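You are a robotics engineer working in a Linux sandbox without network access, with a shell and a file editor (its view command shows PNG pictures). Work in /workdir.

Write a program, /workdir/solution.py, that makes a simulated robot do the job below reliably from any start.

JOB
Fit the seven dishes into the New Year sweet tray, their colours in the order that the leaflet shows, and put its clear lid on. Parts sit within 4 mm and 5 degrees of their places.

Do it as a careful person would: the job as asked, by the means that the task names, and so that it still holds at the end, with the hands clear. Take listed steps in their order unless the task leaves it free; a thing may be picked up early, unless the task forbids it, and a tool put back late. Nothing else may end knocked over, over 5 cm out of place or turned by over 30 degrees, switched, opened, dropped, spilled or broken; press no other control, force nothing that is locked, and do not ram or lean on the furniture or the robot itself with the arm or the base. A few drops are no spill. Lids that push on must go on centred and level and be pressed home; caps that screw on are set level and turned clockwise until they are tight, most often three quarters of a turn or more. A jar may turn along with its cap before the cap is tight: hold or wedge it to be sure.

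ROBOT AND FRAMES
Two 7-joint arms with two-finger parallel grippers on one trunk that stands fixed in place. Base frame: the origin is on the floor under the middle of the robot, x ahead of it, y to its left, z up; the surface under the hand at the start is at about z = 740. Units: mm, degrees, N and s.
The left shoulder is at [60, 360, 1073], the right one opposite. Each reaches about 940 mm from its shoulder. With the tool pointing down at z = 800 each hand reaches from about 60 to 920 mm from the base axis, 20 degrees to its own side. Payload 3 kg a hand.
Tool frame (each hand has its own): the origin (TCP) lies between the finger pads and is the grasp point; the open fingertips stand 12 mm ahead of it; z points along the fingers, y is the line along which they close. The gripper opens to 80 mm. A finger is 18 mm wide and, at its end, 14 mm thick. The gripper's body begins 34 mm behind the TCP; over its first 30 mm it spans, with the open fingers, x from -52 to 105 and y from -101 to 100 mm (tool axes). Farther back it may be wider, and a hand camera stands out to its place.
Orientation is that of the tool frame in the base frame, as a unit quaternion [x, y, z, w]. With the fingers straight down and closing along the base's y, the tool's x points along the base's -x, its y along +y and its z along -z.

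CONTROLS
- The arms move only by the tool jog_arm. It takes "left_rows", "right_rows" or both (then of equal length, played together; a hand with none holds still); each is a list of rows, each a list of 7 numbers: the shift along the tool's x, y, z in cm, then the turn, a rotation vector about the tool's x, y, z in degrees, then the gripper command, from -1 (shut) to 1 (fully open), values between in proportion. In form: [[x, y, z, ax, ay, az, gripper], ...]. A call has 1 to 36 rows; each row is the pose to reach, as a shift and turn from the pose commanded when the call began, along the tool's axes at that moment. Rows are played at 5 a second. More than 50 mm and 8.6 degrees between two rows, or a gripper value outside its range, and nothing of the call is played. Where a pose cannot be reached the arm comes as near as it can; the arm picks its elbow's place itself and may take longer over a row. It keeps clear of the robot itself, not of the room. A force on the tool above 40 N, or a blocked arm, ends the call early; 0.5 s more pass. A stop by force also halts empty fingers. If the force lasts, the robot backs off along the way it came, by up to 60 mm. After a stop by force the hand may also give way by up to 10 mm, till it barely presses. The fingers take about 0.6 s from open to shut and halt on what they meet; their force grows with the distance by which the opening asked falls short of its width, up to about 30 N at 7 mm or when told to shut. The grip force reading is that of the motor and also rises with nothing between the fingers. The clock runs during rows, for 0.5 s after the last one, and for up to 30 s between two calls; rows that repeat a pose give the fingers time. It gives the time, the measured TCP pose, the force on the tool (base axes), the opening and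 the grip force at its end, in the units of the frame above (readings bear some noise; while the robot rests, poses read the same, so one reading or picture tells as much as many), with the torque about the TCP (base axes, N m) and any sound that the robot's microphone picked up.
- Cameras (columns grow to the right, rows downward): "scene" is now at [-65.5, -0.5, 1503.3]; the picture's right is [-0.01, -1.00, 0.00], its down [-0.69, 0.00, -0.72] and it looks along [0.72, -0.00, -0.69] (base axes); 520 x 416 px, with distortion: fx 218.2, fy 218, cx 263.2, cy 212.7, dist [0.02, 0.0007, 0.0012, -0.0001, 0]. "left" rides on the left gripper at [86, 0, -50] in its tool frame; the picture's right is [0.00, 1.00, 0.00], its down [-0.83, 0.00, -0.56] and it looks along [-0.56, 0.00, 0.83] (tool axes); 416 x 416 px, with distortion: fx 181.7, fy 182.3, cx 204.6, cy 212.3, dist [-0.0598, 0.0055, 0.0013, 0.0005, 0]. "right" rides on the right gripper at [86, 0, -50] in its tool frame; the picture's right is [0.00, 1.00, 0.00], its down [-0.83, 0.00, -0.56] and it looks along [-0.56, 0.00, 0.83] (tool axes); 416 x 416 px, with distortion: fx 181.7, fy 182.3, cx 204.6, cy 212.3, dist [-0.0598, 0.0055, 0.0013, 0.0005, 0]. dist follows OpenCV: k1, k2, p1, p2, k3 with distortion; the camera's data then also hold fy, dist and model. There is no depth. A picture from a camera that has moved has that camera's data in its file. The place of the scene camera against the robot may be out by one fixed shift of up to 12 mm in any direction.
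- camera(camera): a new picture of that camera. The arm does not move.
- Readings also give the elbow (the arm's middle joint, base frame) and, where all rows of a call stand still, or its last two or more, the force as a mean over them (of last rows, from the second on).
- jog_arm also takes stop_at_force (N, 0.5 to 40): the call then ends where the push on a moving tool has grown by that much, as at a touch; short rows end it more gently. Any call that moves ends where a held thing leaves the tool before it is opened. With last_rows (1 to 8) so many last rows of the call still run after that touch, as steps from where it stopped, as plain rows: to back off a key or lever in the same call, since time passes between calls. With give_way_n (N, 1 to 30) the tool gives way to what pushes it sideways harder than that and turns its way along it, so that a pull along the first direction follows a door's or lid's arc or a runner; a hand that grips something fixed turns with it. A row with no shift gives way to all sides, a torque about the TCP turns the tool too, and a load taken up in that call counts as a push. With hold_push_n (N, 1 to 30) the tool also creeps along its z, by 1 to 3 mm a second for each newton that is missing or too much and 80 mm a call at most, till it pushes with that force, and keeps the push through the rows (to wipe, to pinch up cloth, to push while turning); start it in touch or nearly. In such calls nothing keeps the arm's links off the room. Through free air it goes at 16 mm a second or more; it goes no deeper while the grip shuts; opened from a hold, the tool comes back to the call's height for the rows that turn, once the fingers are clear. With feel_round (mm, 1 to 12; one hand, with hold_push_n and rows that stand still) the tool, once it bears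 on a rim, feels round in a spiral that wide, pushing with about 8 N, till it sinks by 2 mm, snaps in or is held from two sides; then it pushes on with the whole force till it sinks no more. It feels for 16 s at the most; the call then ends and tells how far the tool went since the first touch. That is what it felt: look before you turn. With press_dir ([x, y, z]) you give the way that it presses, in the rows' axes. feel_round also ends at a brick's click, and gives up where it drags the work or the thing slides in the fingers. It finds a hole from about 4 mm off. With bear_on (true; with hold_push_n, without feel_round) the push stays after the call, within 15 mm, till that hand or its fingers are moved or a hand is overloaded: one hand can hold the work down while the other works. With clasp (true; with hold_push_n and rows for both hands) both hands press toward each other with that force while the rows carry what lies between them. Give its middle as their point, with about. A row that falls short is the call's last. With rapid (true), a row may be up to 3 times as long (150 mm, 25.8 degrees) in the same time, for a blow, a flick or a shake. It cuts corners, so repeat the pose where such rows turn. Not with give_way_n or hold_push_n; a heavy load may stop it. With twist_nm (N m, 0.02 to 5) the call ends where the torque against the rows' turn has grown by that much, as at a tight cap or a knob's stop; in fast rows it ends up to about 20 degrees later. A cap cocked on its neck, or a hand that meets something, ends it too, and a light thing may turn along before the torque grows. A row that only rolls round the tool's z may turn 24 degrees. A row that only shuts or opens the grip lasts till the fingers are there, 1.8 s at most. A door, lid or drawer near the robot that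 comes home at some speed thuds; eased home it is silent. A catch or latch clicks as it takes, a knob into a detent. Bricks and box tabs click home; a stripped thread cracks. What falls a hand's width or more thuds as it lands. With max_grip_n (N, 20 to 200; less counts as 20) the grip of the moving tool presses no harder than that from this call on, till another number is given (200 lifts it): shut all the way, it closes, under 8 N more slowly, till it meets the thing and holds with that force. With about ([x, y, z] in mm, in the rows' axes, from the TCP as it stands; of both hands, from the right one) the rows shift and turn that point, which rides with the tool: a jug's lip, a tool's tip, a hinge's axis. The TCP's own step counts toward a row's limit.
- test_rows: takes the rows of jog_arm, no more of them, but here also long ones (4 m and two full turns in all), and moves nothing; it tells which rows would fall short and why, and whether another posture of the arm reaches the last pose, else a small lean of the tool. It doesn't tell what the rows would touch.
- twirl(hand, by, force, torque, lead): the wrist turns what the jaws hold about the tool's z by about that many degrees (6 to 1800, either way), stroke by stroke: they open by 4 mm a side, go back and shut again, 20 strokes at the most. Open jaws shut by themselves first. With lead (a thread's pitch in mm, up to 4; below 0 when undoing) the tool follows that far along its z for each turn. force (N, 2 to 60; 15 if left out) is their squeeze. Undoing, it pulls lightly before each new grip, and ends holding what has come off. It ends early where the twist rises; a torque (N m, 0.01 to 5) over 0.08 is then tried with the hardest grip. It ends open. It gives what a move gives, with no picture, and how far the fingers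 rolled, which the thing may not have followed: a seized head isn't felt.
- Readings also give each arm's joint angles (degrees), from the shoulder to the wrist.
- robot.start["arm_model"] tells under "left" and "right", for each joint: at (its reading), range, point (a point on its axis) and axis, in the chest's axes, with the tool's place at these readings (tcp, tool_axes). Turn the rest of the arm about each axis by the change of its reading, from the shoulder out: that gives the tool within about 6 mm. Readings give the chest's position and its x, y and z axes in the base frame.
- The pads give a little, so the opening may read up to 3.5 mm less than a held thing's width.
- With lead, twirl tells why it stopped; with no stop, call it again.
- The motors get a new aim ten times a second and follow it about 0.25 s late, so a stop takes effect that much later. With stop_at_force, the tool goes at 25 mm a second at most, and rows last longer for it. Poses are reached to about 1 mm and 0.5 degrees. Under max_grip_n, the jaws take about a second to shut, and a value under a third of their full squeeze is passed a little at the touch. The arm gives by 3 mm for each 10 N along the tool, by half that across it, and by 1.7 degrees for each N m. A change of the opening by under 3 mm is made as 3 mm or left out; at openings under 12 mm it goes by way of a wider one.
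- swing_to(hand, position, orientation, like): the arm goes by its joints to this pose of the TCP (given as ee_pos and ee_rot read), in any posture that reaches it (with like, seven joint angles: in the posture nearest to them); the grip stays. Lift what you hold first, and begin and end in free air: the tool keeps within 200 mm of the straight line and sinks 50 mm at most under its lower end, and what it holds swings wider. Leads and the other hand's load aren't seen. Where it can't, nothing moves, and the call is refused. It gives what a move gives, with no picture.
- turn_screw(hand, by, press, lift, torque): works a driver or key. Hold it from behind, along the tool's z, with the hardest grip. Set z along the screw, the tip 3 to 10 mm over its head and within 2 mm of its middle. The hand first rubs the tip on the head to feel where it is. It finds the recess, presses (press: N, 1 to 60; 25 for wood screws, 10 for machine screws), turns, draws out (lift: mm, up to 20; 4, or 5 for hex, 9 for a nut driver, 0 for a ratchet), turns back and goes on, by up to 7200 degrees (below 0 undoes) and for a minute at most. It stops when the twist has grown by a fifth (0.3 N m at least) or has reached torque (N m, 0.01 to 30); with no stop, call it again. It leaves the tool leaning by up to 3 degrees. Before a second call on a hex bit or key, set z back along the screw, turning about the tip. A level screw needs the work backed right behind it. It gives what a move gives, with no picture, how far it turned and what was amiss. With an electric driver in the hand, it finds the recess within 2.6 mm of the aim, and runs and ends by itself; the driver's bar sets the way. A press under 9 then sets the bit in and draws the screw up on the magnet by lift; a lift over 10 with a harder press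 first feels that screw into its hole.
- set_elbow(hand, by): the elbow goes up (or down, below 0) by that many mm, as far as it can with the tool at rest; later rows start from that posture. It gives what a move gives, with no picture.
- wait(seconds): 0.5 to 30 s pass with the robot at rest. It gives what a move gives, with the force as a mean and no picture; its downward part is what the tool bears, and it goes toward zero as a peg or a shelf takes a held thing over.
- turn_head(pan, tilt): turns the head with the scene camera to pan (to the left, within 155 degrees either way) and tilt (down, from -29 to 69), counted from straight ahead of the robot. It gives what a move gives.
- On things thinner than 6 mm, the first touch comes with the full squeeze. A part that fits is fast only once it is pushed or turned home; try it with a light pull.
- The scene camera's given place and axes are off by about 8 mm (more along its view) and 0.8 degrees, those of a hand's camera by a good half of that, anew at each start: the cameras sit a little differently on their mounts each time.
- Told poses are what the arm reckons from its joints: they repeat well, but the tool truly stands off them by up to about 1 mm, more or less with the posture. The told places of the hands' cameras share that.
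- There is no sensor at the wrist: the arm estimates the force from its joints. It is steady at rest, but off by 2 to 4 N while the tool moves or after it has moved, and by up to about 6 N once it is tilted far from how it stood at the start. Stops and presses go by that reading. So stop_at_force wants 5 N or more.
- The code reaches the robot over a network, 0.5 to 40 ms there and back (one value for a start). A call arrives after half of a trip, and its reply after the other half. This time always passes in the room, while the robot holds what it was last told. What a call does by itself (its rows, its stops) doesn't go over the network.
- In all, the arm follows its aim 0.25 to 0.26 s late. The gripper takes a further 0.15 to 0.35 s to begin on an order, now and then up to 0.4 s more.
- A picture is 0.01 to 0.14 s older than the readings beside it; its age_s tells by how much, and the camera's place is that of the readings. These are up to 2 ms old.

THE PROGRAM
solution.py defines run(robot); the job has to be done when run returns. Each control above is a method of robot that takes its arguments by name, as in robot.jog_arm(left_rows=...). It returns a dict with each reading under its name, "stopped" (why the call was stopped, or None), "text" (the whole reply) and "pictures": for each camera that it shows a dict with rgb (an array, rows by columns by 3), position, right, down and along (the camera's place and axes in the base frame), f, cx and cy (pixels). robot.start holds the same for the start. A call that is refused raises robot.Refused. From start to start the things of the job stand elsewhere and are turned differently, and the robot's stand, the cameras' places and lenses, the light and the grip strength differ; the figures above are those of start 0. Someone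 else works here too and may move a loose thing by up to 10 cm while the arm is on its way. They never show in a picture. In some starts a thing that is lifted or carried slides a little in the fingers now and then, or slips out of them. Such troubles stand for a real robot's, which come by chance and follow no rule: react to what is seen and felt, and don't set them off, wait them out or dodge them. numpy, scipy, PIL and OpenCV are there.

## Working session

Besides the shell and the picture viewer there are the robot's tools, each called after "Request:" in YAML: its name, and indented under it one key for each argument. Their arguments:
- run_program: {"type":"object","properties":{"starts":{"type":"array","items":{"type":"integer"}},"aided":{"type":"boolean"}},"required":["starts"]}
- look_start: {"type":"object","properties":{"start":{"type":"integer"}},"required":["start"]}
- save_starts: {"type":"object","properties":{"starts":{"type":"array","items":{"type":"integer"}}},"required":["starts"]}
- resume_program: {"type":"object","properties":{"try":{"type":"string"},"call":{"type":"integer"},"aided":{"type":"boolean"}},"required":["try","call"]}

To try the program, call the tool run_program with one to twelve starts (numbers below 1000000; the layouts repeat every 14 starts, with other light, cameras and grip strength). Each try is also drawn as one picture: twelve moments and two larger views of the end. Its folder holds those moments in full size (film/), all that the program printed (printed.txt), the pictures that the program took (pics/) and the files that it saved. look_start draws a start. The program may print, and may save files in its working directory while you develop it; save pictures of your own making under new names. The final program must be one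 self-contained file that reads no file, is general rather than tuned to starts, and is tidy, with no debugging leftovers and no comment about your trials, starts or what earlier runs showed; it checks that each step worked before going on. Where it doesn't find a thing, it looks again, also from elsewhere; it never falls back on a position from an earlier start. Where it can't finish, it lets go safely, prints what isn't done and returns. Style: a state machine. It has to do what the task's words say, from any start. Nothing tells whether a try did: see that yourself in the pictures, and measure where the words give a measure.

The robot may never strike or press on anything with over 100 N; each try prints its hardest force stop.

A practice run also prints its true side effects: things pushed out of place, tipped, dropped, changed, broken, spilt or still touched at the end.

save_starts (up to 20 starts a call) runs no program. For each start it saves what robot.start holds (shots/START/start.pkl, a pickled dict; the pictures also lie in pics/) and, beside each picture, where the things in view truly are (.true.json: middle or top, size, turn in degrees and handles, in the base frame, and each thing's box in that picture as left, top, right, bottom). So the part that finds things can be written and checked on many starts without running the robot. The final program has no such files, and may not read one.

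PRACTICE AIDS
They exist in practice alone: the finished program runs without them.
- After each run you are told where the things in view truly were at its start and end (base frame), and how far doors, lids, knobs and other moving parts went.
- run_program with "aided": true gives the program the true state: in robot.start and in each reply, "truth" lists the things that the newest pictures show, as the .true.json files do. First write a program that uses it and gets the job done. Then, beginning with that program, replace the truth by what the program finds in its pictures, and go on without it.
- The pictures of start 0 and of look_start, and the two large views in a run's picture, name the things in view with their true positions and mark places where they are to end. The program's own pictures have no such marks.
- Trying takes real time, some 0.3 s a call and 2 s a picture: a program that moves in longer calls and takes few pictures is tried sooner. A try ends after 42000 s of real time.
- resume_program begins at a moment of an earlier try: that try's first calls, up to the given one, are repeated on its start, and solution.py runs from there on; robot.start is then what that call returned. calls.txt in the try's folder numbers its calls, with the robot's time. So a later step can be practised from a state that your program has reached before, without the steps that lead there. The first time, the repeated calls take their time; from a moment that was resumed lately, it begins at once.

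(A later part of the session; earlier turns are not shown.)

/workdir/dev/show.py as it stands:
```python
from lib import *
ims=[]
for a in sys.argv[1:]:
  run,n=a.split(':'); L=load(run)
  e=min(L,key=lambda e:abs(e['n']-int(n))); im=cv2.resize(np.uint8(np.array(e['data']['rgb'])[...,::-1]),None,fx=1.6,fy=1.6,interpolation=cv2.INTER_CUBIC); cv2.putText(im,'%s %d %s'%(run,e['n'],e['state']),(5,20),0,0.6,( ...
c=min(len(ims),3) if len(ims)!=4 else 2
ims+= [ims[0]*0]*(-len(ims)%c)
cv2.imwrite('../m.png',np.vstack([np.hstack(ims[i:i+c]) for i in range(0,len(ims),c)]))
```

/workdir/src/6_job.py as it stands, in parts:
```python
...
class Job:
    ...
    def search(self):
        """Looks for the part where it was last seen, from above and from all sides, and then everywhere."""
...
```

Request:
run_program:
  starts: [4,6,9,10,11,12]
  aided: true

```text
start 4: the program ran to its end; ended at 657 s after 348 calls; force stops 0; side effects: none; picture: runs/025_start4/film.png
truly, at the start (base frame, mm): lacquer sweet tray middle [805.0, -41.0, 751.0], turned -94.0 degrees; melon seed dish middle [673.0, 139.0, 756.0], turned -97.0 degrees; candied ginger dish middle [847.0, 276.0, 756.0], turned 97.0 degrees; sweet potato dish middle [629.0, -118.0, 756.0], turned -154.0 degrees; candied kumquat dish middle [791.0, 150.0, 756.0], turned -104.0 degrees; winter melon dish middle [697.0, 299.0, 756.0], turned 117.0 degrees; candied coconut dish middle [617.0, 33.0, 756.0], turned -24.0 degrees; tamarind dish middle [607.0, -330.0, 756.0], turned -113.0 degrees; clear tray lid middle [820.0, -377.0, 773.0], turned -95.0 degrees
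truly, at the end (base frame, mm): 
Stopped: can't find the near right dish
Not in place: the near right dish, the lid.
RESULT FAILED worst [330.8 144. ] {'drop': 2, 'forced': 7, 'retry': 0, 'feel': 4, 'swing': 0, 'search': 0, 'aside': 0, 'nogrip': 0} cpu 65

start 6: the program ran to its end; ended at 209 s after 116 calls; force stops 2, the hardest at 40 N; side effects: none; picture: runs/025_start6/film.png
truly, at the start (base frame, mm): lacquer sweet tray middle [794.0, -33.0, 751.0], turned -95.0 degrees; melon seed dish middle [651.0, 169.0, 756.0], turned -90.0 degrees; candied ginger dish middle [868.0, 284.0, 756.0], turned 72.0 degrees; sweet potato dish middle [614.0, -163.0, 756.0], turned 179.0 degrees; candied kumquat dish middle [818.0, 148.0, 756.0], turned -100.0 degrees; winter melon dish middle [673.0, 264.0, 756.0], turned 101.0 degrees; candied coconut dish middle [623.0, 77.0, 756.0], turned -2.0 degrees; tamarind dish middle [628.0, -401.0, 756.0], turned -69.0 degrees; clear tray lid middle [820.0, -332.0, 773.0], turned -97.0 degrees
truly, at the end (base frame, mm): lacquer sweet tray middle [752.0, -44.0, 751.0], turned -114.0 degrees; melon seed dish middle [651.0, 169.0, 756.0], turned -90.0 degrees; candied ginger dish middle [868.0, 284.0, 756.0], turned 72.0 degrees; sweet potato dish middle [614.0, -163.0, 756.0], turned 179.0 degrees; candied kumquat dish middle [818.0, 148.0, 756.0], turned -100.0 degrees; winter melon dish middle [673.0, 264.0, 756.0], turned 101.0 degrees; candied coconut dish middle [623.0, 77.0, 756.0], turned -2.0 degrees; tamarind dish middle [693.0, -196.0, 769.0], turned -21.0 degrees; clear tray lid middle [820.0, -332.0, 773.0], turned -97.0 degrees
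Stopped: no grip takes the middle dish to its place
Not in place: the middle dish, the right dish, the far right dish, the far left dish, the left dish, the near left dish, the near right dish, the lid.
RESULT FAILED worst [387.8 173. ] {'drop': 0, 'forced': 1, 'retry': 0, 'feel': 0, 'swing': 0, 'search': 4, 'aside': 0, 'nogrip': 4} cpu 29

start 9: the program ran to its end; ended at 468 s after 237 calls; force stops 0; side effects: none; picture: runs/025_start9/film.png
truly, at the start (base frame, mm): lacquer sweet tray middle [814.0, -71.0, 751.0], turned -82.0 degrees; melon seed dish middle [643.0, 151.0, 756.0], turned -87.0 degrees; candied ginger dish middle [842.0, 289.0, 756.0], turned 88.0 degrees; sweet potato dish middle [636.0, -133.0, 756.0], turned -167.0 degrees; candied kumquat dish middle [847.0, 195.0, 756.0], turned -115.0 degrees; winter melon dish middle [692.0, 295.0, 756.0], turned 128.0 degrees; candied coconut dish middle [606.0, 13.0, 756.0], turned 4.0 degrees; tamarind dish middle [612.0, -354.0, 756.0], turned -62.0 degrees; clear tray lid middle [833.0, -378.0, 773.0], turned -87.0 degrees
truly, at the end (base frame, mm): lacquer sweet tray middle [772.0, -72.0, 751.0], turned -60.0 degrees; melon seed dish middle [805.0, -126.0, 765.0], turned -60.0 degrees; candied ginger dish middle [836.0, -71.0, 765.0], turned 0.0 degrees; sweet potato dish middle [804.0, -15.0, 765.0], turned 61.0 degrees; candied kumquat dish middle [703.0, 47.0, 770.0], turned 22.0 degrees; winter melon dish middle [692.0, 295.0, 756.0], turned 128.0 degrees; candied coconut dish middle [606.0, 13.0, 756.0], turned 4.0 degrees; tamarind dish middle [773.0, -72.0, 765.0], turned -60.0 degrees; clear tray lid middle [833.0, -378.0, 773.0], turned -87.0 degrees
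Stopped: can't find the left dish
Not in place: the left dish, the near left dish, the near right dish, the lid.
RESULT FAILED worst [367.3 124. ] {'drop': 0, 'forced': 5, 'retry': 0, 'feel': 0, 'swing': 0, 'search': 0, 'aside': 0, 'nogrip': 0} cpu 59

start 10: the program ran to its end; ended at 1471 s after 823 calls; force stops 0; side effects: none; picture: runs/025_start10/film.png
truly, at the start (base frame, mm): lacquer sweet tray middle [794.0, -94.0, 751.0], turned -93.0 degrees; melon seed dish middle [685.0, 161.0, 756.0], turned -79.0 degrees; candied ginger dish middle [858.0, 246.0, 756.0], turned 87.0 degrees; sweet potato dish middle [622.0, -250.0, 756.0], turned -171.0 degrees; candied kumquat dish middle [862.0, 103.0, 756.0], turned -90.0 degrees; winter melon dish middle [626.0, 278.0, 756.0], turned 107.0 degrees; candied coconut dish middle [624.0, -3.0, 756.0], turned -10.0 degrees; tamarind dish middle [634.0, -400.0, 756.0], turned -61.0 degrees; clear tray lid middle [814.0, -337.0, 773.0], turned -85.0 degrees
truly, at the end (base frame, mm): lacquer sweet tray middle [772.0, -77.0, 751.0], turned -127.0 degrees; melon seed dish middle [734.0, -127.0, 765.0], turned -127.0 degrees; candied ginger dish middle [797.0, -135.0, 765.0], turned -67.0 degrees; sweet potato dish middle [836.0, -87.0, 765.0], turned -8.0 degrees; candied kumquat dish middle [812.0, -27.0, 765.0], turned 52.0 degrees; winter melon dish middle [748.0, -19.0, 765.0], turned 112.0 degrees; candied coconut dish middle [624.0, -3.0, 756.0], turned -10.0 degrees; tamarind dish middle [772.0, -78.0, 765.0], turned -68.0 degrees; clear tray lid middle [814.0, -337.0, 773.0], turned -85.0 degrees
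Stopped: too many tries with the near left dish
Not in place: the near left dish, the near right dish, the lid.
RESULT FAILED worst [263.4 177. ] {'drop': 3, 'forced': 6, 'retry': 4, 'feel': 163, 'swing': 0, 'search': 0, 'aside': 1, 'nogrip': 0} cpu 99

start 11: the program ran to its end; ended at 846 s after 482 calls; force stops 0; side effects: none; picture: runs/025_start11/film.png
truly, at the start (base frame, mm): lacquer sweet tray middle [791.0, -60.0, 751.0], turned -89.0 degrees; melon seed dish middle [714.0, 131.0, 756.0], turned -85.0 degrees; candied ginger dish middle [847.0, 283.0, 756.0], turned 111.0 degrees; sweet potato dish middle [618.0, -132.0, 756.0], turned -174.0 degrees; candied kumquat dish middle [848.0, 111.0, 756.0], turned -109.0 degrees; winter melon dish middle [705.0, 301.0, 756.0], turned 96.0 degrees; candied coconut dish middle [603.0, 95.0, 756.0], turned -4.0 degrees; tamarind dish middle [609.0, -320.0, 756.0], turned -73.0 degrees; clear tray lid middle [818.0, -359.0, 773.0], turned -88.0 degrees
truly, at the end (base frame, mm): lacquer sweet tray middle [749.0, -48.0, 751.0], turned -67.0 degrees; melon seed dish middle [775.0, -108.0, 765.0], turned -67.0 degrees; candied ginger dish middle [814.0, -56.0, 765.0], turned -7.0 degrees; sweet potato dish middle [790.0, 3.0, 765.0], turned 52.0 degrees; candied kumquat dish middle [726.0, 124.0, 756.0], turned -1.0 degrees; winter melon dish middle [687.0, -40.0, 765.0], turned 172.0 degrees; candied coconut dish middle [623.0, 26.0, 770.0], turned -97.0 degrees; tamarind dish middle [750.0, -49.0, 765.0], turned -68.0 degrees; clear tray lid middle [818.0, -359.0, 773.0], turned -88.0 degrees
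Stopped: too many tries with the left dish
Not in place: the left dish, the near left dish, the near right dish, the lid.
RESULT FAILED worst [318.6 114. ] {'drop': 4, 'forced': 7, 'retry': 0, 'feel': 0, 'swing': 0, 'search': 1, 'aside': 11, 'nogrip': 0} cpu 115

start 12: the program ran to its end; ended at 179 s after 90 calls; force stops 0; side effects: none; picture: runs/025_start12/film.png
truly, at the start (base frame, mm): lacquer sweet tray middle [811.0, -67.0, 751.0], turned -87.0 degrees; melon seed dish middle [667.0, 153.0, 756.0], turned -81.0 degrees; candied ginger dish middle [859.0, 286.0, 756.0], turned 112.0 degrees; sweet potato dish middle [613.0, -116.0, 756.0], turned -168.0 degrees; candied kumquat dish middle [788.0, 105.0, 756.0], turned -94.0 degrees; winter melon dish middle [714.0, 261.0, 756.0], turned 126.0 degrees; candied coconut dish middle [624.0, 38.0, 756.0], turned 17.0 degrees; tamarind dish middle [595.0, -360.0, 756.0], turned -69.0 degrees; clear tray lid middle [808.0, -353.0, 773.0], turned -86.0 degrees
truly, at the end (base frame, mm): lacquer sweet tray middle [771.0, -60.0, 751.0], turned -68.0 degrees; melon seed dish middle [632.0, 225.0, 756.0], turned -80.0 degrees; candied ginger dish middle [859.0, 286.0, 756.0], turned 112.0 degrees; sweet potato dish middle [613.0, -116.0, 756.0], turned -168.0 degrees; candied kumquat dish middle [788.0, 105.0, 756.0], turned -94.0 degrees; winter melon dish middle [714.0, 261.0, 756.0], turned 126.0 degrees; candied coconut dish middle [624.0, 38.0, 756.0], turned 17.0 degrees; tamarind dish middle [679.0, -185.0, 769.0], turned -43.0 degrees; clear tray lid middle [808.0, -353.0, 773.0], turned -86.0 degrees
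Stopped: no grip takes the middle dish to its place
Not in place: the middle dish, the right dish, the far right dish, the far left dish, the left dish, the near left dish, the near right dish, the lid.
RESULT FAILED worst [381. 154.] {'drop': 0, 'forced': 1, 'retry': 0, 'feel': 0, 'swing': 1, 'search': 1, 'aside': 0, 'nogrip': 0} cpu 24
```

```bash
cd /workdir && cat > dev/tr.sh <<'E'
#!/bin/sh
# tr.sh run from to : compact trace between call numbers
awk -v a=$2 -v b=$3 '{ if (match($0,/#[0-9]+/)) n=substr($0,RSTART+1,RLENGTH-1)+0; if (n>=a && n<=b) print }' /workdir/runs/$1/trace.txt | grep -v '^  File\|^    \(try\|raise\| *~\)\|^Traceback\|^$' | sed 's/ tray(.*) TRUE [^r]*rel/ rel/; s/ J\[.*\]//; s/stopped in row//; s/\.0\([] ,)]\|$\)/\1/g' | cut -c1-${4:-190}
E
chmod +x dev/tr.sh; for s in 4 6 9 10 11 12; do echo "== $s"; grep -h "check>\|search>" runs/025_start$s/trace.txt | grep -o "^#[0-9]* \|TRUE [^t]*t[0-9]* z[0-9]*" | tr '\n' ' ' | sed 's/#/\n#/g' | awk '{print $1,$3,$4,$5,$6,$7}' | grep -v " t0 " | tr '\n' ';'; echo; done; dev/tr.sh 025_start6 55 120; dev/tr.sh 025_start12 55 120
```

```text
== 4
     ;#114 [645.0, -25.0] y129.0 t24 z735;#213 [797.0, 18.0] y64.0 t24 z748;#255 [728.0, 9.0] y122.0 t20 z748;
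== 6
     ;#57 [688.0, -184.0] y-20.0 t90 z725;#64 [688.0, -184.0] y-20.0 t90 z725;#71 [690.0, -189.0] y-21.0 t90 z725;#78 [690.0, -189.0] y-21.0 t90 z725;#85 [691.0, -190.0] y-21.0 t90 z725;#92 [691.0, -190.0] y-21.0 t90 z725;#99 [691.0, -191.0] y-21.0 t90 z725;#106 [691.0, -191.0] y-21.0 t90 z725;#113 [693.0, -196.0] y-21.0 t90 z725;
== 9
     ;#56 [712.0, -194.0] y-73.0 t9 z738;#82 [738.0, 1.0] y-61.0 t18 z750;#130 [745.0, 8.0] y-27.0 t19 z745;#159 [708.0, -177.0] y57.0 t29 z739;#189 [703.0, 47.0] y22.0 t90 z734;
== 10
     ;#57 [707.0, -199.0] y-39.0 t28 z732;#82 [726.0, -9.0] y-100.0 t4 z759;#129 [709.0, 33.0] y-63.0 t30 z739;#156 [749.0, -209.0] y-80.0 t26 z736;#202 [805.0, 42.0] y66.0 t10 z739;#413 [711.0, 24.0] y115.0 t37 z738;#484 [718.0, -33.0] y127.0 t10 z748;#664 [727.0, -17.0] y116.0 t21 z747;
== 11
     ;#56 [709.0, -166.0] y-56.0 t30 z731;#95 [757.0, 75.0] y-70.0 t26 z735;#98 [757.0, 75.0] y-70.0 t26 z735;#127 [669.0, 46.0] y142.0 t29 z736;#160 [690.0, -102.0] y97.0 t16 z746;#210 [680.0, 69.0] y167.0 t10 z739;
== 12
     ;#66 [679.0, -185.0] y-43.0 t90 z725;#88 [679.0, -185.0] y-43.0 t90 z725;
#57 check>search (715.3 -136.8 793.7 y63 t0.1) TRUE [688, -184] y-20 t90 z725 rel(99.8 4.4 44.7 y177.5 t0.1) 
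#64 search>choose (693.9 -168.5 768.9 y111.6 t89.5) TRUE [688, -184] y-20 t90 z725 
#64 choose>approach the middle dish right STAGE tilt 90 m178/176 roll 89/-94 cost 0.3 goal (705.5 -190.7 762.2 y-119.7 t52) 
#65 approach>grip (693.9 -168.5 768.9 y111.6 t89.5) TRUE [688, -184] y-20 t90 z725 
     #67 jog 9 [681.2, -207, 810.9] F [-0.8, -1.6, 2] w 56  3 (right hand): the force on the tool changed by as much as  
#67 grip>let_go w56 
#71 check>search (693.9 -168.5 768.9 y111.6 t89.5) TRUE [690, -189] y-21 t90 z725 
#78 search>choose (696.2 -174.6 771.1 y-20.8 t89.1) TRUE [690, -189] y-21 t90 z725 
#78 choose>approach the middle dish right STAGE tilt 89 m178/177 roll 88/-93 cost 0.3 goal (705.4 -190.7 762.1 y130.4 t52) 
#79 approach>grip (696.2 -174.6 771.1 y-20.8 t89.1) TRUE [690, -189] y-21 t90 z725 
     #80 jog 5 [679.3, -211.5, 812] F [-3.3, 0.4, 0.4] w 55.9  5 (right hand): the force on the tool passed its limit at 40 
     #81 jog 8 [682, -206.1, 812.1] F [-2.6, 0.7, -1.2] w 56  3 (right hand): the force on the tool changed by as much as  
#81 grip>let_go w56 
#85 check>search (696.2 -174.6 771.1 y-20.8 t89.1) TRUE [691, -190] y-21 t90 z725 
#92 search>choose (697.2 -174.8 769.9 y-21.3 t89.6) TRUE [691, -190] y-21 t90 z725 
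#92 choose>approach the middle dish right STAGE tilt 90 m177/176 roll 88/-94 cost 0.3 goal (705.5 -190.7 762.2 y130.3 t52) 
#93 approach>grip (697.2 -174.8 769.9 y-21.3 t89.6) TRUE [691, -190] y-21 t90 z725 
     #94 jog 5 [680.2, -211.9, 812.2] F [-0.3, 0.8, 0.5] w 56  5 (right hand): the force on the tool passed its limit at 40 
     #95 jog 9 [681, -208.8, 812.3] F [-1.3, 0.5, 2.7] w 56  3 (right hand): the force on the tool changed by as much as  
#95 grip>let_go w56 
#99 check>search (697.2 -174.8 769.9 y-21.3 t89.6) TRUE [691, -191] y-21 t90 z725 
#106 search>choose (697 -175.6 770 y-21.2 t89.3) TRUE [691, -191] y-21 t90 z725 
#106 choose>approach the middle dish right STAGE tilt 89 m176/179 roll 88/-94 cost 0.3 goal (705.7 -190.7 762.3 y130.1 t52) 
#107 approach>grip (697 -175.6 770 y-21.2 t89.3) TRUE [691, -191] y-21 t90 z725 
     #109 jog 9 [685.6, -213.6, 811.3] F [-1.7, 0, 1.5] w 56  3 (right hand): the force on the tool changed by as much as  
#109 grip>let_go w56 
#113 check>choose (648.2 161.3 747.4 y-50.2 t27.5) TRUE [693, -196] y-21 t90 z725 
<run_path>.Failure: no grip takes the middle dish to its place
#115 give_up>None  
RESULT FAILED worst [387.8 173. ] {'drop': 0, 'forced': 1, 'retry': 0, 'feel': 0, 'swing': 0, 'search': 4, 'aside': 0, 'nogrip': 4}
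#55 check>choose (770.9 -60 740 y-67.8 t0) TRUE [771, -60] y-68 t0 z740 
#55 choose>approach the middle dish right final tilt 15 m317/79 roll 88/65 cost 0.2 goal (770.9 -60 749 y52.2 t0) 
#57 approach>grip (594.3 -360.2 740 y50.5 t0) TRUE [595, -360] y-69 t0 z740 
     #62 jog 19 [700.2, -164.6, 830.5] F [0.2, 0.1, -0.8] w 0 FORCED DROP 
#62 carry>let_go w0 
#66 check>choose (781.6 11.4 792.6 y40.2 t15.5) TRUE [679, -185] y-43 t90 z725 rel(-62 36.1 43.6 y108.1 t15.5) 
#68 choose>approach the middle dish left final tilt 20 m97/37 roll -85/-73 cost 0.3 goal (771.5 -59.7 749 y52.1 t0) 
#71 approach>search (781.6 11.4 792.6 y40.2 t15.5) TRUE [679, -185] y-43 t90 z725 
     #86 swing [33.1, 14.3, -51.4, 120.9, 14.3, 51.2, -26.5] [-16.1, 9, -0.5, 121.3, -0.2, 49.9, -16.4] None
#88 search>choose (791.4 93 746.3 y65.7 t10.5) TRUE [679, -185] y-43 t90 z725 [5.9s]
<run_path>.Failure: no grip takes the middle dish to its place
#89 give_up>None  
RESULT FAILED worst [381. 154.] {'drop': 0, 'forced': 1, 'retry': 0, 'feel': 0, 'swing': 1, 'search': 1, 'aside': 0, 'nogrip': 0}
```

```bash
cd /workdir && dev/tr.sh 025_start4 285 350; dev/tr.sh 025_start10 480 570 170 | grep -v "jog"; dev/tr.sh 025_start11 225 345 170 | grep -v "jog.*force on"
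```

```text
#288 check>search (666 5.2 793.8 y-174.6 t0.3) TRUE [615, 36] y-29 t0 z740 rel(29.9 -67 44.8 y-0.2 t0.3) 
<run_path>.Failure: can't find the near right dish
#347 give_up>None  
RESULT FAILED worst [330.8 144. ] {'drop': 2, 'forced': 7, 'retry': 0, 'feel': 4, 'swing': 0, 'search': 0, 'aside': 0, 'nogrip': 0}
#480 carry>let_go w0 
#484 check>choose (716.7 -33.8 757.1 y127.3 t10.1) TRUE [718, -33] y127 t10 z748 rel(-1.7 17.9 8.1 y7.5 t10.1) 
#484 choose>approach the near left dish right final tilt 15 m100/107 roll 79/69 cost 0.2 goal (731.4 -23.5 749 y119.8 t0) 
#486 approach>grip (716.5 -34.5 758.3 y127.4 t10.5) TRUE [718, -33] y127 t10 z748 
     held: slip [-1.6 -0.2  0.9] [ 0.6 -1.8 -0.4] sup 0.79
#492 align>lower (729.7 -22.3 791 y120.3 t2.1) TRUE [731, -25] y120 t2 z789 rel(1.3 0.6 42 y0.6 t2.1) 
#517 seat>let_go (728.4 -22.6 749.4 y119.6 t0.4) 
#521 check>choose (730.3 -24 750.8 y120.1 t1.7) TRUE [730, -24] y119 t0 z749 rel(0.2 5.6 1.8 y2.1 t1.7) 
#521 choose>approach the near left dish right final tilt 15 m104/97 roll 70/67 cost 0.3 goal (735.3 -21.6 749 y118 t0) 
#523 approach>grip (730 -23.3 750.2 y119.8 t1) TRUE [730, -24] y119 t0 z749 
     held: slip [-1.8 -0.5  0.7] [ 1.  -0.7  0.2] sup 0.82
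#529 align>lower (733.9 -19.5 792.1 y118.3 t1.3) TRUE [735, -23] y118 t1 z791 rel(2.1 0.4 43.1 y0.4 t1.3) 
#550 seat>let_go (732.6 -22.6 752.2 y118 t0.4) 
#554 check>choose (732.1 -23.5 749.9 y119.3 t1) TRUE [732, -24] y119 t0 z749 rel(-0.1 5.3 0.9 y2 t1) 
#554 choose>approach the near left dish right final tilt 15 m101/95 roll 69/67 cost 0.4 goal (736.7 -21 749 y117.2 t0) 
#556 approach>grip (732.1 -23.1 750 y119.1 t1) TRUE [732, -24] y119 t0 z749 
     held: slip [-1.7 -0.4  0.9] [ 0.9 -1.   0.4] sup 0.89
#562 align>lower (735.9 -19 792.2 y117 t1.6) TRUE [737, -22] y117 t1 z791 rel(1.8 -0.2 43.2 y-0.1 t1.6) 
#225 check>choose (701 125.6 740 y-148.8 t0) TRUE [701, 124] y-150 t0 z740 
#225 choose>approach the near left dish left final tilt 15 m102/67 roll 11/-16 cost 0.3 goal (687.4 -39.9 749 y172.8 t0) 
#227 approach>grip (701.8 125.2 740 y-149.4 t0) TRUE [701, 124] y-150 t0 z740 
     held: slip [0.3 0.1 1. ] [ 1.3  1.4 -0.3] sup 0.90
#233 align>lower (687.1 -38.5 791.8 y173.4 t1.8) TRUE [687, -40] y173 t2 z789 rel(-0.6 -1 42.8 y0.4 t1.8) 
#236 seat>let_go (686.7 -39.8 750.6 y173 t0.2) 
#240 check>choose (686.5 -39.9 749.9 y173.2 t1) TRUE [686, -41] y173 t0 z749 rel(0.2 0.2 0.9 y0 t1) SEATED 
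#241 choose>approach the near right dish right final tilt 10 m44/92 roll -1/-105 cost 0.6 goal (711.8 -98.5 749 y-126.9 t0) 
#243 approach>grip (602.3 95.9 740 y-3.8 t0) TRUE [603, 95] y-4 t0 z740 
     #248 jog 23 [689.5, -31.7, 828.7] F [-0.6, 1.5, 1.5] w 0 FORCED DROP 
#248 carry>let_go w0 
#252 check>choose (677.4 -0.3 782.9 y-103.5 t1.7) TRUE [678, -1] y-104 t0 z782 rel(-57.7 -86.2 33.9 y23.9 t1.7) 
#252 choose>inspect  
#255 inspect>choose (-0.3 0.5 -0.5 y119.5 t1.6) (-0 0.9 -0 y0.4 t0.5) (0.2 0.7 -0.1 y0.1 t0.7) (0.7 -0 -0.6 y-0.1 t0.9) NOT(1.2 -0.9 -3.5 y0 t1.7) NOT(-4 -0.5 5.5 y0.4 t4
#257 choose>approach the left dish left final tilt 10 m33/35 roll 96/96 cost 1.5 goal (725.4 11 749 y112.4 t0) 
#259 approach>grip (727.5 10.7 749.1 y113.4 t5.3) TRUE [726, 10] y113 t0 z749 
     NO WAY
     held: slip [-2.3  0.2 -1.6] [-1.1  3.5 -0.8] sup 0.78
#264 align>carry (727.3 11.7 797.9 y114.2 t1.8) TRUE [726, 11] y114 t0 z797 rel(-0.7 -1.5 48.9 y1.9 t1.8) 
     NO WAY
     held: slip [ 0.3  0.2 -0.2] [ 0.   0.5 -0.1] sup 0.81
#265 align>carry (726.8 11.7 798.2 y114.3 t1.3) TRUE [726, 11] y114 t0 z797 rel(-0.6 -0.9 49.2 y2 t1.3) 
     NO WAY
     held: slip [-0.   0.   0.2] [0.2 0.4 0. ] sup 0.77
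#266 align>carry (726.5 11.5 798.2 y114.3 t1) TRUE [726, 11] y114 t0 z797 rel(-0.7 -0.8 49.2 y1.9 t1) 
     NO WAY
     held: slip [-0.3 -0.1  0.2] [0.5 0.7 0.4] sup 0.78
#267 align>carry (726.4 11.1 798.2 y113.9 t0.7) TRUE [726, 11] y114 t1 z797 rel(-0.9 -0.2 49.2 y1.6 t0.7) 
     NO WAY
#267 align>put_aside (726.4 11.1 798.2 y113.9 t0.7) TRUE [726, 11] y114 t1 z797 rel(-0.9 -0.2 49.2 y1.6 t0.7) 
#267 put_aside>carry  
     held: slip [0.  0.5 0.7] [0.  0.2 0. ] sup 0.81
#269 align>lower (725.8 125.9 792.4 y89.9 t0.1) TRUE [726, 125] y90 t0 z792 
#272 seat>let_go (725.8 125.1 740.1 y90.4 t0.4) 
#276 check>choose (725.8 124.7 740 y90.8 t0) TRUE [725, 124] y90 t0 z740 
#276 choose>approach the left dish left final tilt 10 m56/35 roll 66/96 cost 0.6 goal (725.8 11.9 749 y112.3 t0) 
#278 approach>grip (725.5 124.9 740 y90.7 t0) TRUE [725, 124] y90 t0 z740 
     NO WAY
     held: slip [1.  0.7 0.5] [-0.  -0.9 -0.9] sup 0.70
#283 align>carry (726.1 125.4 793.3 y92 t1) TRUE [725, 125] y91 t0 z793 rel(104.3 -41.9 44.3 y-19.9 t1) 
     NO WAY
     held: slip [ 0.2  0.1 -0.1] [ 0.  -0.  -0.3] sup 0.75
#284 align>carry (726 125.5 793.4 y92.3 t1) TRUE [725, 125] y91 t0 z793 rel(104.5 -41.8 44.4 y-19.6 t1) 
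     NO WAY
     held: slip [ 0. -0.  0.] [-0.1  0.  -0. ] sup 0.72
#285 align>carry (726 125.5 793.4 y92.3 t1) TRUE [725, 125] y91 t0 z793 rel(104.5 -41.9 44.4 y-19.6 t1) 
     NO WAY
     held: slip [ 0.1  0.  -0.1] [-0. -0. -0.] sup 0.71
#286 align>carry (726 125.6 793.4 y92.3 t1.1) TRUE [725, 125] y91 t0 z793 rel(104.6 -41.8 44.4 y-19.6 t1.1) 
     NO WAY
#286 align>put_aside (726 125.6 793.4 y92.3 t1.1) TRUE [725, 125] y91 t0 z793 rel(104.6 -41.8 44.4 y-19.6 t1.1) 
#286 put_aside>carry  
     held: slip [ 1.8 -1.2 -1.4] [-0.8  1.7  0.1] sup 0.64
#288 align>lower (726.1 127.5 794.2 y-30.3 t1.8) TRUE [725, 126] y-31 t1 z792 
#291 seat>let_go (725.3 124.1 742.5 y-29.8 t0.5) 
#295 check>choose (723.6 123 740 y-29.8 t0) TRUE [724, 122] y-31 t0 z740 
#295 choose>approach the left dish left final tilt 10 m80/35 roll -51/95 cost 0.8 goal (726.2 13 749 y111.9 t0) 
#297 approach>grip (723.9 122.9 740 y-29.9 t0) TRUE [724, 122] y-31 t0 z740 
     NO WAY
     held: slip [ 0.7 -0.5 -1.4] [-0.3 -0.1 -0.5] sup 0.63
#302 align>carry (723.6 122.8 793.6 y-28.9 t0.6) TRUE [724, 122] y-29 t0 z793 rel(104.6 -40.9 44.6 y-141.7 t0.6) 
     NO WAY
     held: slip [ 0.  -0.1  0. ] [-0.2 -0.4 -0.2] sup 0.64
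#303 align>carry (723.4 122.5 793.5 y-28.7 t1) TRUE [724, 122] y-29 t0 z793 rel(104.4 -40.7 44.5 y-141.5 t1) 
     NO WAY
     held: slip [-0. -0.  0.] [-0.1 -0.2 -0. ] sup 0.58
#304 align>carry (723.3 122.4 793.3 y-28.7 t1.2) TRUE [724, 122] y-29 t0 z793 rel(104.3 -40.5 44.3 y-141.5 t1.2) 
     NO WAY
     held: slip [-0. -0.  0.] [-0.1  0.  -0. ] sup 0.58
#305 align>carry (723.3 122.4 793.3 y-28.7 t1.3) TRUE [724, 122] y-29 t0 z793 rel(104.3 -40.6 44.3 y-141.5 t1.3) 
     NO WAY
#305 align>put_aside (723.3 122.4 793.3 y-28.7 t1.3) TRUE [724, 122] y-29 t0 z793 rel(104.3 -40.6 44.3 y-141.5 t1.3) 
#305 put_aside>carry  
     held: slip [ 0.4  0.6 -0.6] [-0.4 -0.1 -0.3] sup 0.62
#307 align>lower (726 125.3 793 y-0.2 t0.2) TRUE [726, 125] y-1 t1 z791 
#310 seat>let_go (725.4 124 741.4 y0.1 t0.5) 
#314 check>choose (725.3 124.7 740 y-0.3 t0) TRUE [725, 124] y-1 t0 z740 
#314 choose>approach the left dish left final tilt 10 m57/35 roll -23/96 cost 0.8 goal (726.4 10.4 749 y112.8 t0) 
#316 approach>grip (724.7 124.4 740 y-0 t0) TRUE [725, 124] y-1 t0 z740 
     NO WAY
     held: slip [ 0.8 -0.4 -0.4] [-0.9 -0.8 -0.8] sup 0.74
#321 align>put_aside (724.9 124.3 793.7 y0.8 t1.2) TRUE [725, 124] y0 t0 z793 rel(105.5 -42.8 44.7 y-112 t1.2) 
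#321 put_aside>carry  
     held: slip [ 0.1  0.1 -0.3] [-0.1 -0.  -0. ] sup 0.67
#323 align>lower (724.4 124.5 792.8 y0.3 t0.2) TRUE [725, 124] y0 t1 z791 
#326 seat>let_go (725.1 124.7 741.9 y-0.2 t0.3) 
#330 check>choose (725.4 124.6 740 y-0.6 t0) TRUE [725, 124] y-1 t0 z740 
#330 choose>inspect  
#332 inspect>choose (-0.6 -0.6 0.9 y119.8 t0.9) (0.2 0.9 0.3 y0.3 t0.1) (0.5 0.7 0.1 y0 t0.7) (0.5 -0.3 0.3 y-0.7 t1.4) NOT(106.7 -44.1 -9 y-113.2 t0) NOT(-0.5 -0.4 -9 y-
#332 choose>approach the left dish left final tilt 10 m59/36 roll -23/96 cost 0.7 goal (724.6 11 749 y112.9 t0) 
#334 approach>grip (725 124.6 740 y-0.3 t0) TRUE [725, 124] y-1 t0 z740 
     NO WAY
     held: slip [ 0.1 -0.1 -1.1] [-0.4 -1.3 -1. ] sup 0.66
#339 align>put_aside (725.1 123.2 793.9 y0.5 t1.2) TRUE [725, 123] y0 t0 z793 rel(103.2 -44.1 44.9 y-112.4 t1.2) 
#339 put_aside>carry  
     held: slip [0.1 0.1 0.4] [-0.1  0.2 -0. ] sup 0.62
#341 align>lower (725.1 125.3 793.1 y0.2 t0.5) TRUE [725, 125] y-1 t1 z791 
#344 seat>let_go (725.9 124.1 740.6 y0.1 t0.4) 
```

```bash
cd /workdir/dev && python show.py 025_start4:288 025_start10:521 025_start11:255 025_start9:194 025_start12:66 025_start6:64 && python -c "
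import cv2;im=cv2.imread('../m.png');cv2.imwrite('../m.png',cv2.resize(im,None,fx=0.85,fy=0.85,interpolation=cv2.INTER_AREA))"
```

```text
(no output)
```

View /workdir/m.png

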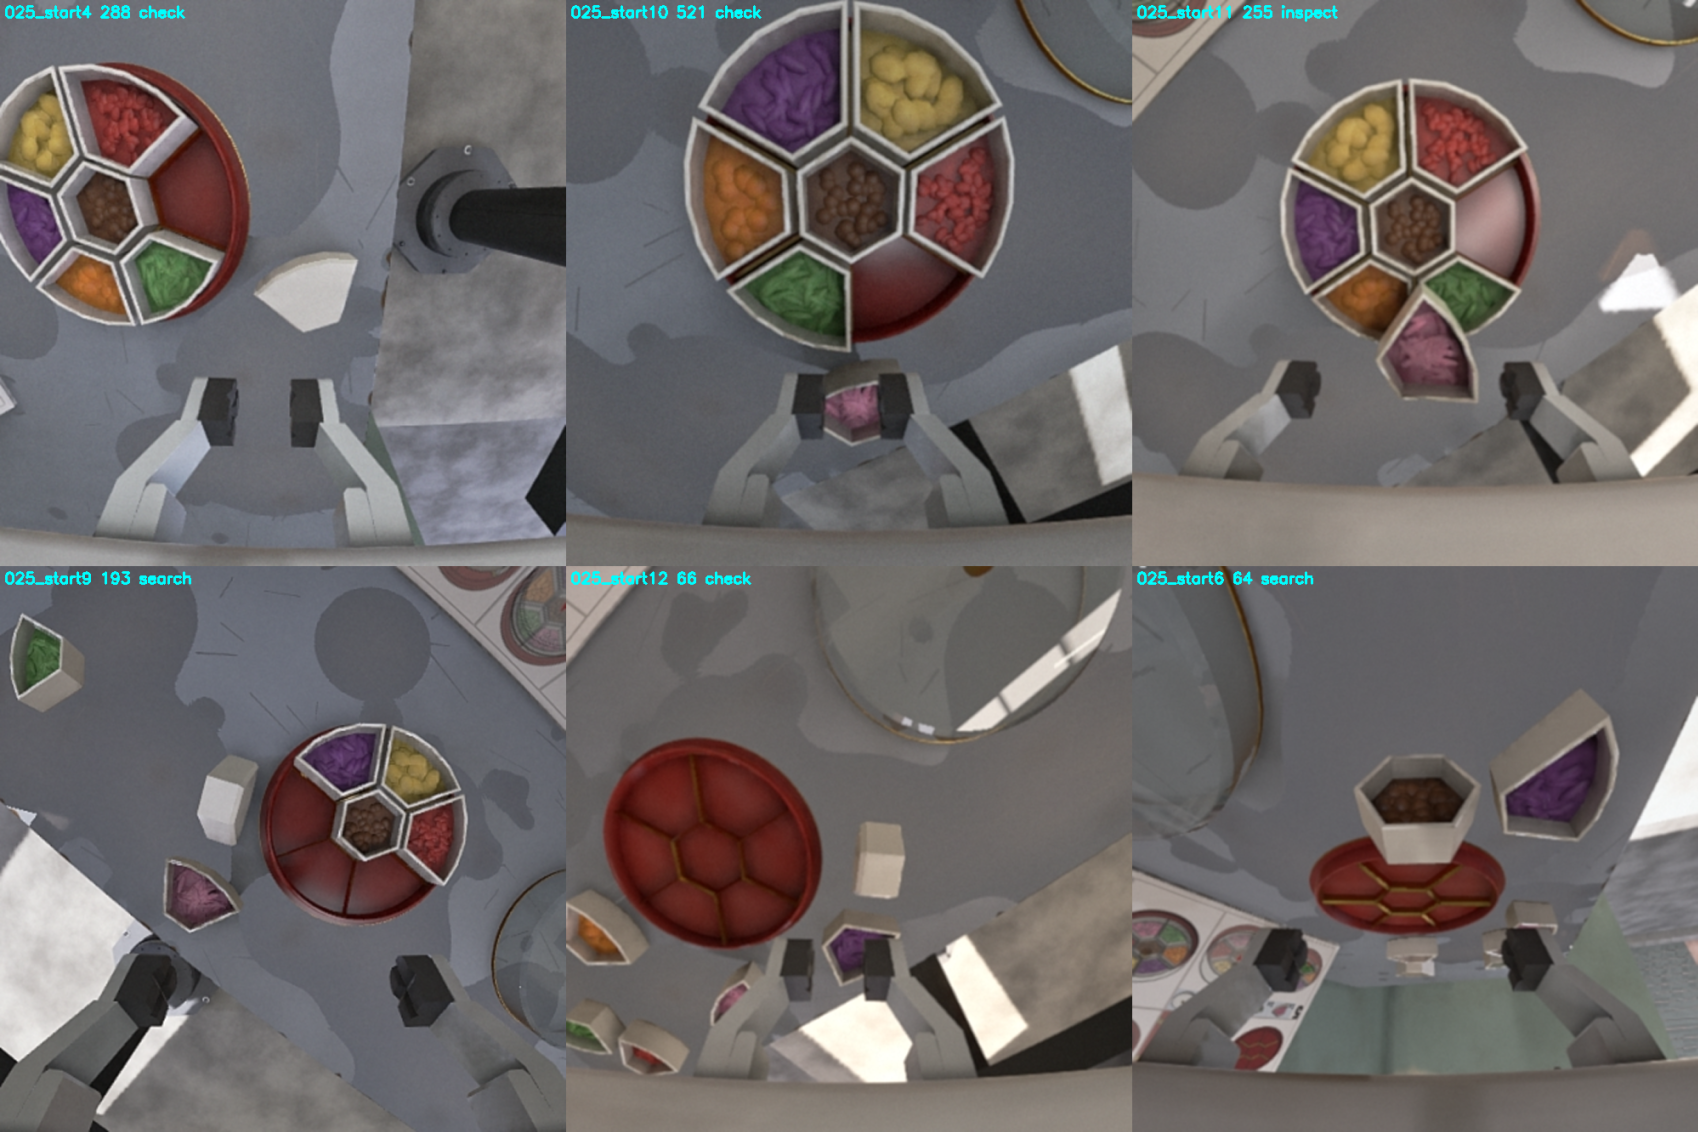

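```bash
cd /workdir && python - <<'E'
import re,glob,numpy as np
for f in sorted(glob.glob('runs/0[12]*/trace.txt')):
    L=open(f).read().split('\n'); tray=None; last=None
    for i,l in enumerate(L):
        m=re.search(r'tray\(([-\d.]+) ([-\d.]+)',l)
        if m: tray=np.array([float(m[1]),float(m[2])])
        m=re.search(r'approach>grip \(([-\d.]+) ([-\d.]+)',l)
        if m: last=np.array([float(m[1]),float(m[2])]); n0=int(l.split()[0][1:])
        if 'left the tool' in l:
            p=np.array(eval(re.search(r'\[.*?\]',l)[0])); nxt=[x for x in L[i:] if 'check>' in x][:1]
            t=re.search(r'TRUE \[([-\d.]+), ([-\d.]+)\] y\S+ t(\d+) z([\d.]+)',nxt[0]) if nxt else None
            if t:
                q=np.array([float(t[1]),float(t[2])])
                print(f[5:-10],'call+%d'%(int(l.split()[0][1:])-n0),re.search(r'row \d+',l)[0],'went %3.0f'%np.linalg.norm(q-last),'from tray %s'%(None if tray is None else round(np.linalg.norm(q-tray))),'t',t[3],'z',t[4],end=' | ')
E
echo; dev/tr.sh 025_start10 409 520 150 | head -48
```

```text
019_start14 call+4 row 4 went   1 from tray 172 t 0 z 740.0 | 019_start18 call+4 row 4 went   1 from tray 212 t 0 z 740.0 | 019_start20 call+4 row 6 went  17 from tray 183 t 0 z 740.0 | 019_start20 call+5 row 3 went  24 from tray 302 t 0 z 740.0 | 020_start17 call+5 row 12 went   4 from tray 167 t 0 z 740.0 | 020_start23 call+5 row 11 went  26 from tray 173 t 0 z 740.0 | 020_start29 call+5 row 6 went  32 from tray 238 t 0 z 740.0 | 020_start30 call+4 row 4 went   2 from tray 179 t 0 z 740.0 | 020_start38 call+4 row 4 went   8 from tray None t 0 z 740.0 | 020_start7 call+4 row 6 went  57 from tray 320 t 0 z 740.0 | 020_start7 call+4 row 5 went  14 from tray 215 t 0 z 740.0 | 021_start8 call+4 row 4 went  23 from tray 28 t 0 z 760.0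 | 021_start8 call+4 row 6 went  35 from tray 171 t 0 z 740.0 | 023_start49 call+4 row 4 went   5 from tray 280 t 0 z 740.0 | 023_start49 call+4 row 5 went  11 from tray 177 t 0 z 740.0 | 025_start10 call+8 row 8 went 118 from tray 1 t 0 z 749.0 | 025_start10 call+4 row 5 went  12 from tray 64 t 10 z 748.0 | 025_start10 call+4 row 5 went  14 from tray 73 t 21 z 747.0 | 025_start11 call+4 row 4 went   1 from tray 184 t 0 z 740.0 | 025_start11 call+5 row 9 went 148 from tray 64 t 0 z 749.0 | 025_start11 call+4 row 5 went   9 from tray 166 t 0 z 740.0 | 025_start11 call+4 row 5 went  11 from tray 167 t 0 z 740.0 | 025_start4 call+4 row 5 went   3 from tray 147 t 0 z 740.0 | 025_start4 call+4 row 6 went   6 from tray 351 t 0 z 740.0 | 
     #409 jog 21 [689.7, 34.2, 829.8] F [0.6, 1.5, 2.3] w 0 FORCED DROP 
#409 carry>let_go w0 
#413 check>choose (716.1 17.4 756.3 y114.4 t36.4) TRUE [711, 24] y115 t37 z738 rel(43.8 -10.2 7.3 y-6.6 t36.4) 
#415 choose>approach the near left dish right final tilt 10 m52/96 roll 69/71 cost 0.4 goal (729.8 -25.4 749 y121 t0) 
#418 approach>grip (714.3 16 755.8 y116 t37) TRUE [711, 24] y115 t37 z738 
     held: slip [-2.6 -0.8 -1. ] [ 0.7 -0.1  0. ] sup 0.89
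#424 align>lower (728.6 -23.7 794.4 y121.3 t0.6) TRUE [730, -27] y121 t0 z794 rel(-0.5 -1.7 45.4 y-0 t0.6) 
     #427 jog 21 [712.1, -49.5, 793.4] F [-2.4, -1.9, -0.7] w 2.4  12 (right hand): the force on the tool changed by as much as 
     #429 jog 16 [714.3, -49.8, 795.3] F [-0.7, -2.1, -1] w 2.4  5 (right hand): the force on the tool changed by as much as  
     #431 jog 19 [711.3, -48.4, 791.3] F [-2.5, -1.3, -0.1] w 2.4  11 (right hand): the force on the tool changed by as much as 
     #433 jog 15 [711.7, -50.7, 792.2] F [-3.9, -0.2, 2.1] w 2.4  6 (right hand): the force on the tool changed by as much as  
     #435 jog 15 [714.2, -48.3, 795.3] F [-2.4, -0.8, 0.5] w 2.4  5 (right hand): the force on the tool changed by as much as  
     #437 jog 18 [710.5, -49.8, 784.5] F [-2.3, -1.7, 0.5] w 2.4  18 (right hand): the force on the tool changed by as much as 
#437 seat>let_go (724.7 -24.4 749.2 y121.5 t0.3) 
#441 check>choose (725.5 -25.8 749.6 y122.2 t0.5) TRUE [726, -27] y122 t0 z749 rel(0.1 3.9 0.6 y1.6 t0.5) 
#441 choose>approach the near left dish right final tilt 15 m109/105 roll 72/70 cost 0.4 goal (728.9 -23.9 749 y120.6 t0) 
#443 approach>grip (725.9 -25.8 749.3 y122.3 t0.5) TRUE [726, -27] y122 t0 z749 
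     held: slip [-0.8 -0.5 -0.2] [ 0.8 -0.2  0.4] sup 0.86
#449 align>lower (728.3 -22.8 792.8 y120.3 t0.5) TRUE [729, -26] y120 t0 z792 rel(1.3 0.3 43.8 y-0.2 t0.5) 
     #452 jog 21 [712.7, -46.6, 795.9] F [-0.4, 0.4, 0.6] w 2.4  14 (right hand): the force on the tool changed by as much as 
     #454 jog 18 [713.6, -47.7, 796.7] F [-0.4, -1.5, 0.4] w 2.4  8 (right hand): the force on the tool changed by as much as  
     #456 jog 19 [710.5, -46.2, 792.4] F [-3.8, -1.8, 0.4] w 2.4  12 (right hand): the force on the tool changed by as much as 
     #458 jog 15 [712.7, -47.9, 796.1] F [-1.8, 0.4, 1.8] w 2.4  5 (right hand): the force on the tool changed by as much as  
     #460 jog 18 [713.3, -45.7, 796.2] F [-1.8, -0.5, 1.5] w 2.4  7 (right hand): the force on the tool changed by as much as  
     #462 jog 18 [709.1, -47.3, 789.2] F [-2.1, -1.7, 0.9] w 2.4  13 (right hand): the force on the tool changed by as much as 
     #464 jog 13 [713.2, -48.7, 795] F [-2, -2.1, 0.8] w 2.4  4 (right hand): the force on the tool changed by as much as  
     #466 jog 17 [715.9, -46.7, 796.8] F [-0.9, -1.3, 0.1] w 2.4  5 (right hand): the force on the tool changed by as much as  
     #468 jog 19 [710.3, -45.4, 790.9] F [-1.8, -3.2, 2.7] w 2.4  14 (right hand): the force on the tool changed by as much as 
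#470 seat>let_go (726.9 -25.2 749.1 y121 t0.3) 
#474 check>choose (727.1 -25.3 749 y121.6 t0.2) TRUE [728, -27] y121 t0 z749 rel(-0 4.6 0 y1.8 t0.2) 
#474 choose>approach the near left dish right final tilt 15 m112/107 roll 70/68 cost 0.4 goal (731.1 -23 749 y119.8 t0) 
#476 approach>grip (727.6 -26.2 749.9 y121.8 t0.9) TRUE [728, -27] y121 t0 z749 
     #480 jog 5 [701.5, -43.6, 829.9] F [-2.3, 0, 2.1] w 0  5 (right hand): the held thing left the tool; the commanded  
#480 carry>let_go w0 
#484 check>choose (716.7 -33.8 757.1 y127.3 t10.1) TRUE [718, -33] y127 t10 z748 rel(-1.7 17.9 8.1 y7.5 t10.1) 
#484 choose>approach the near left dish right final tilt 15 m100/107 roll 79/69 cost 0.2 goal (731.4 -23.5 749 y119.8 t0) 
#486 approach>grip (716.5 -34.5 758.3 y127.4 t10.5) TRUE [718, -33] y127 t10 z748 
     held: slip [-1.6 -0.2  0.9] [ 0.6 -1.8 -0.4] sup 0.79
#492 align>lower (729.7 -22.3 791 y120.3 t2.1) TRUE [731, -25] y120 t2 z789 rel(1.3 0.6 42 y0.6 t2.1) 
     #495 jog 21 [705.7, -41.1, 797.6] F [0.3, -0.7, 1.7] w 2.4  12 (right hand): the force on the tool changed by as much as 
     #497 jog 18 [706.8, -41.7, 798.2] F [-1.3, -1, -0.1] w 2.4  7 (right hand): the force on the tool changed by as much as  
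     #499 jog 19 [704.8, -40.2, 796.5] F [-1.5, -0.8, 1.4] w 2.4  9 (right hand): the force on the tool changed by as much as  
     #501 jog 17 [705, -42.7, 796.9] F [-0.3, -0.1, 1.8] w 2.4  8 (right hand): the force on the tool changed by as much as  
     #503 jog 17 [706.2, -39.4, 797.6] F [-1, -2, 2.5] w 2.4  8 (right hand): the force on the tool changed by as much as  
     #505 jog 18 [703.3, -41.6, 793.7] F [-0.8, -0.1, -0.6] w 2.4  11 (right hand): the force on the tool changed by as much as 
     #507 jog 14 [706.7, -42.4, 797] F [0.6, -0.3, 0.2] w 2.4  6 (right hand): the force on the tool changed by as much as  
     #509 jog 17 [708.4, -41.2, 797.6] F [0.4, -0.1, -0.8] w 2.4  8 (right hand): the force on the tool changed by as much as  
     #511 jog 19 [704, -39.5, 793.2] F [-0.4, 0.2, -0.2] w 2.4  13 (right hand): the force on the tool changed by as much as 
```

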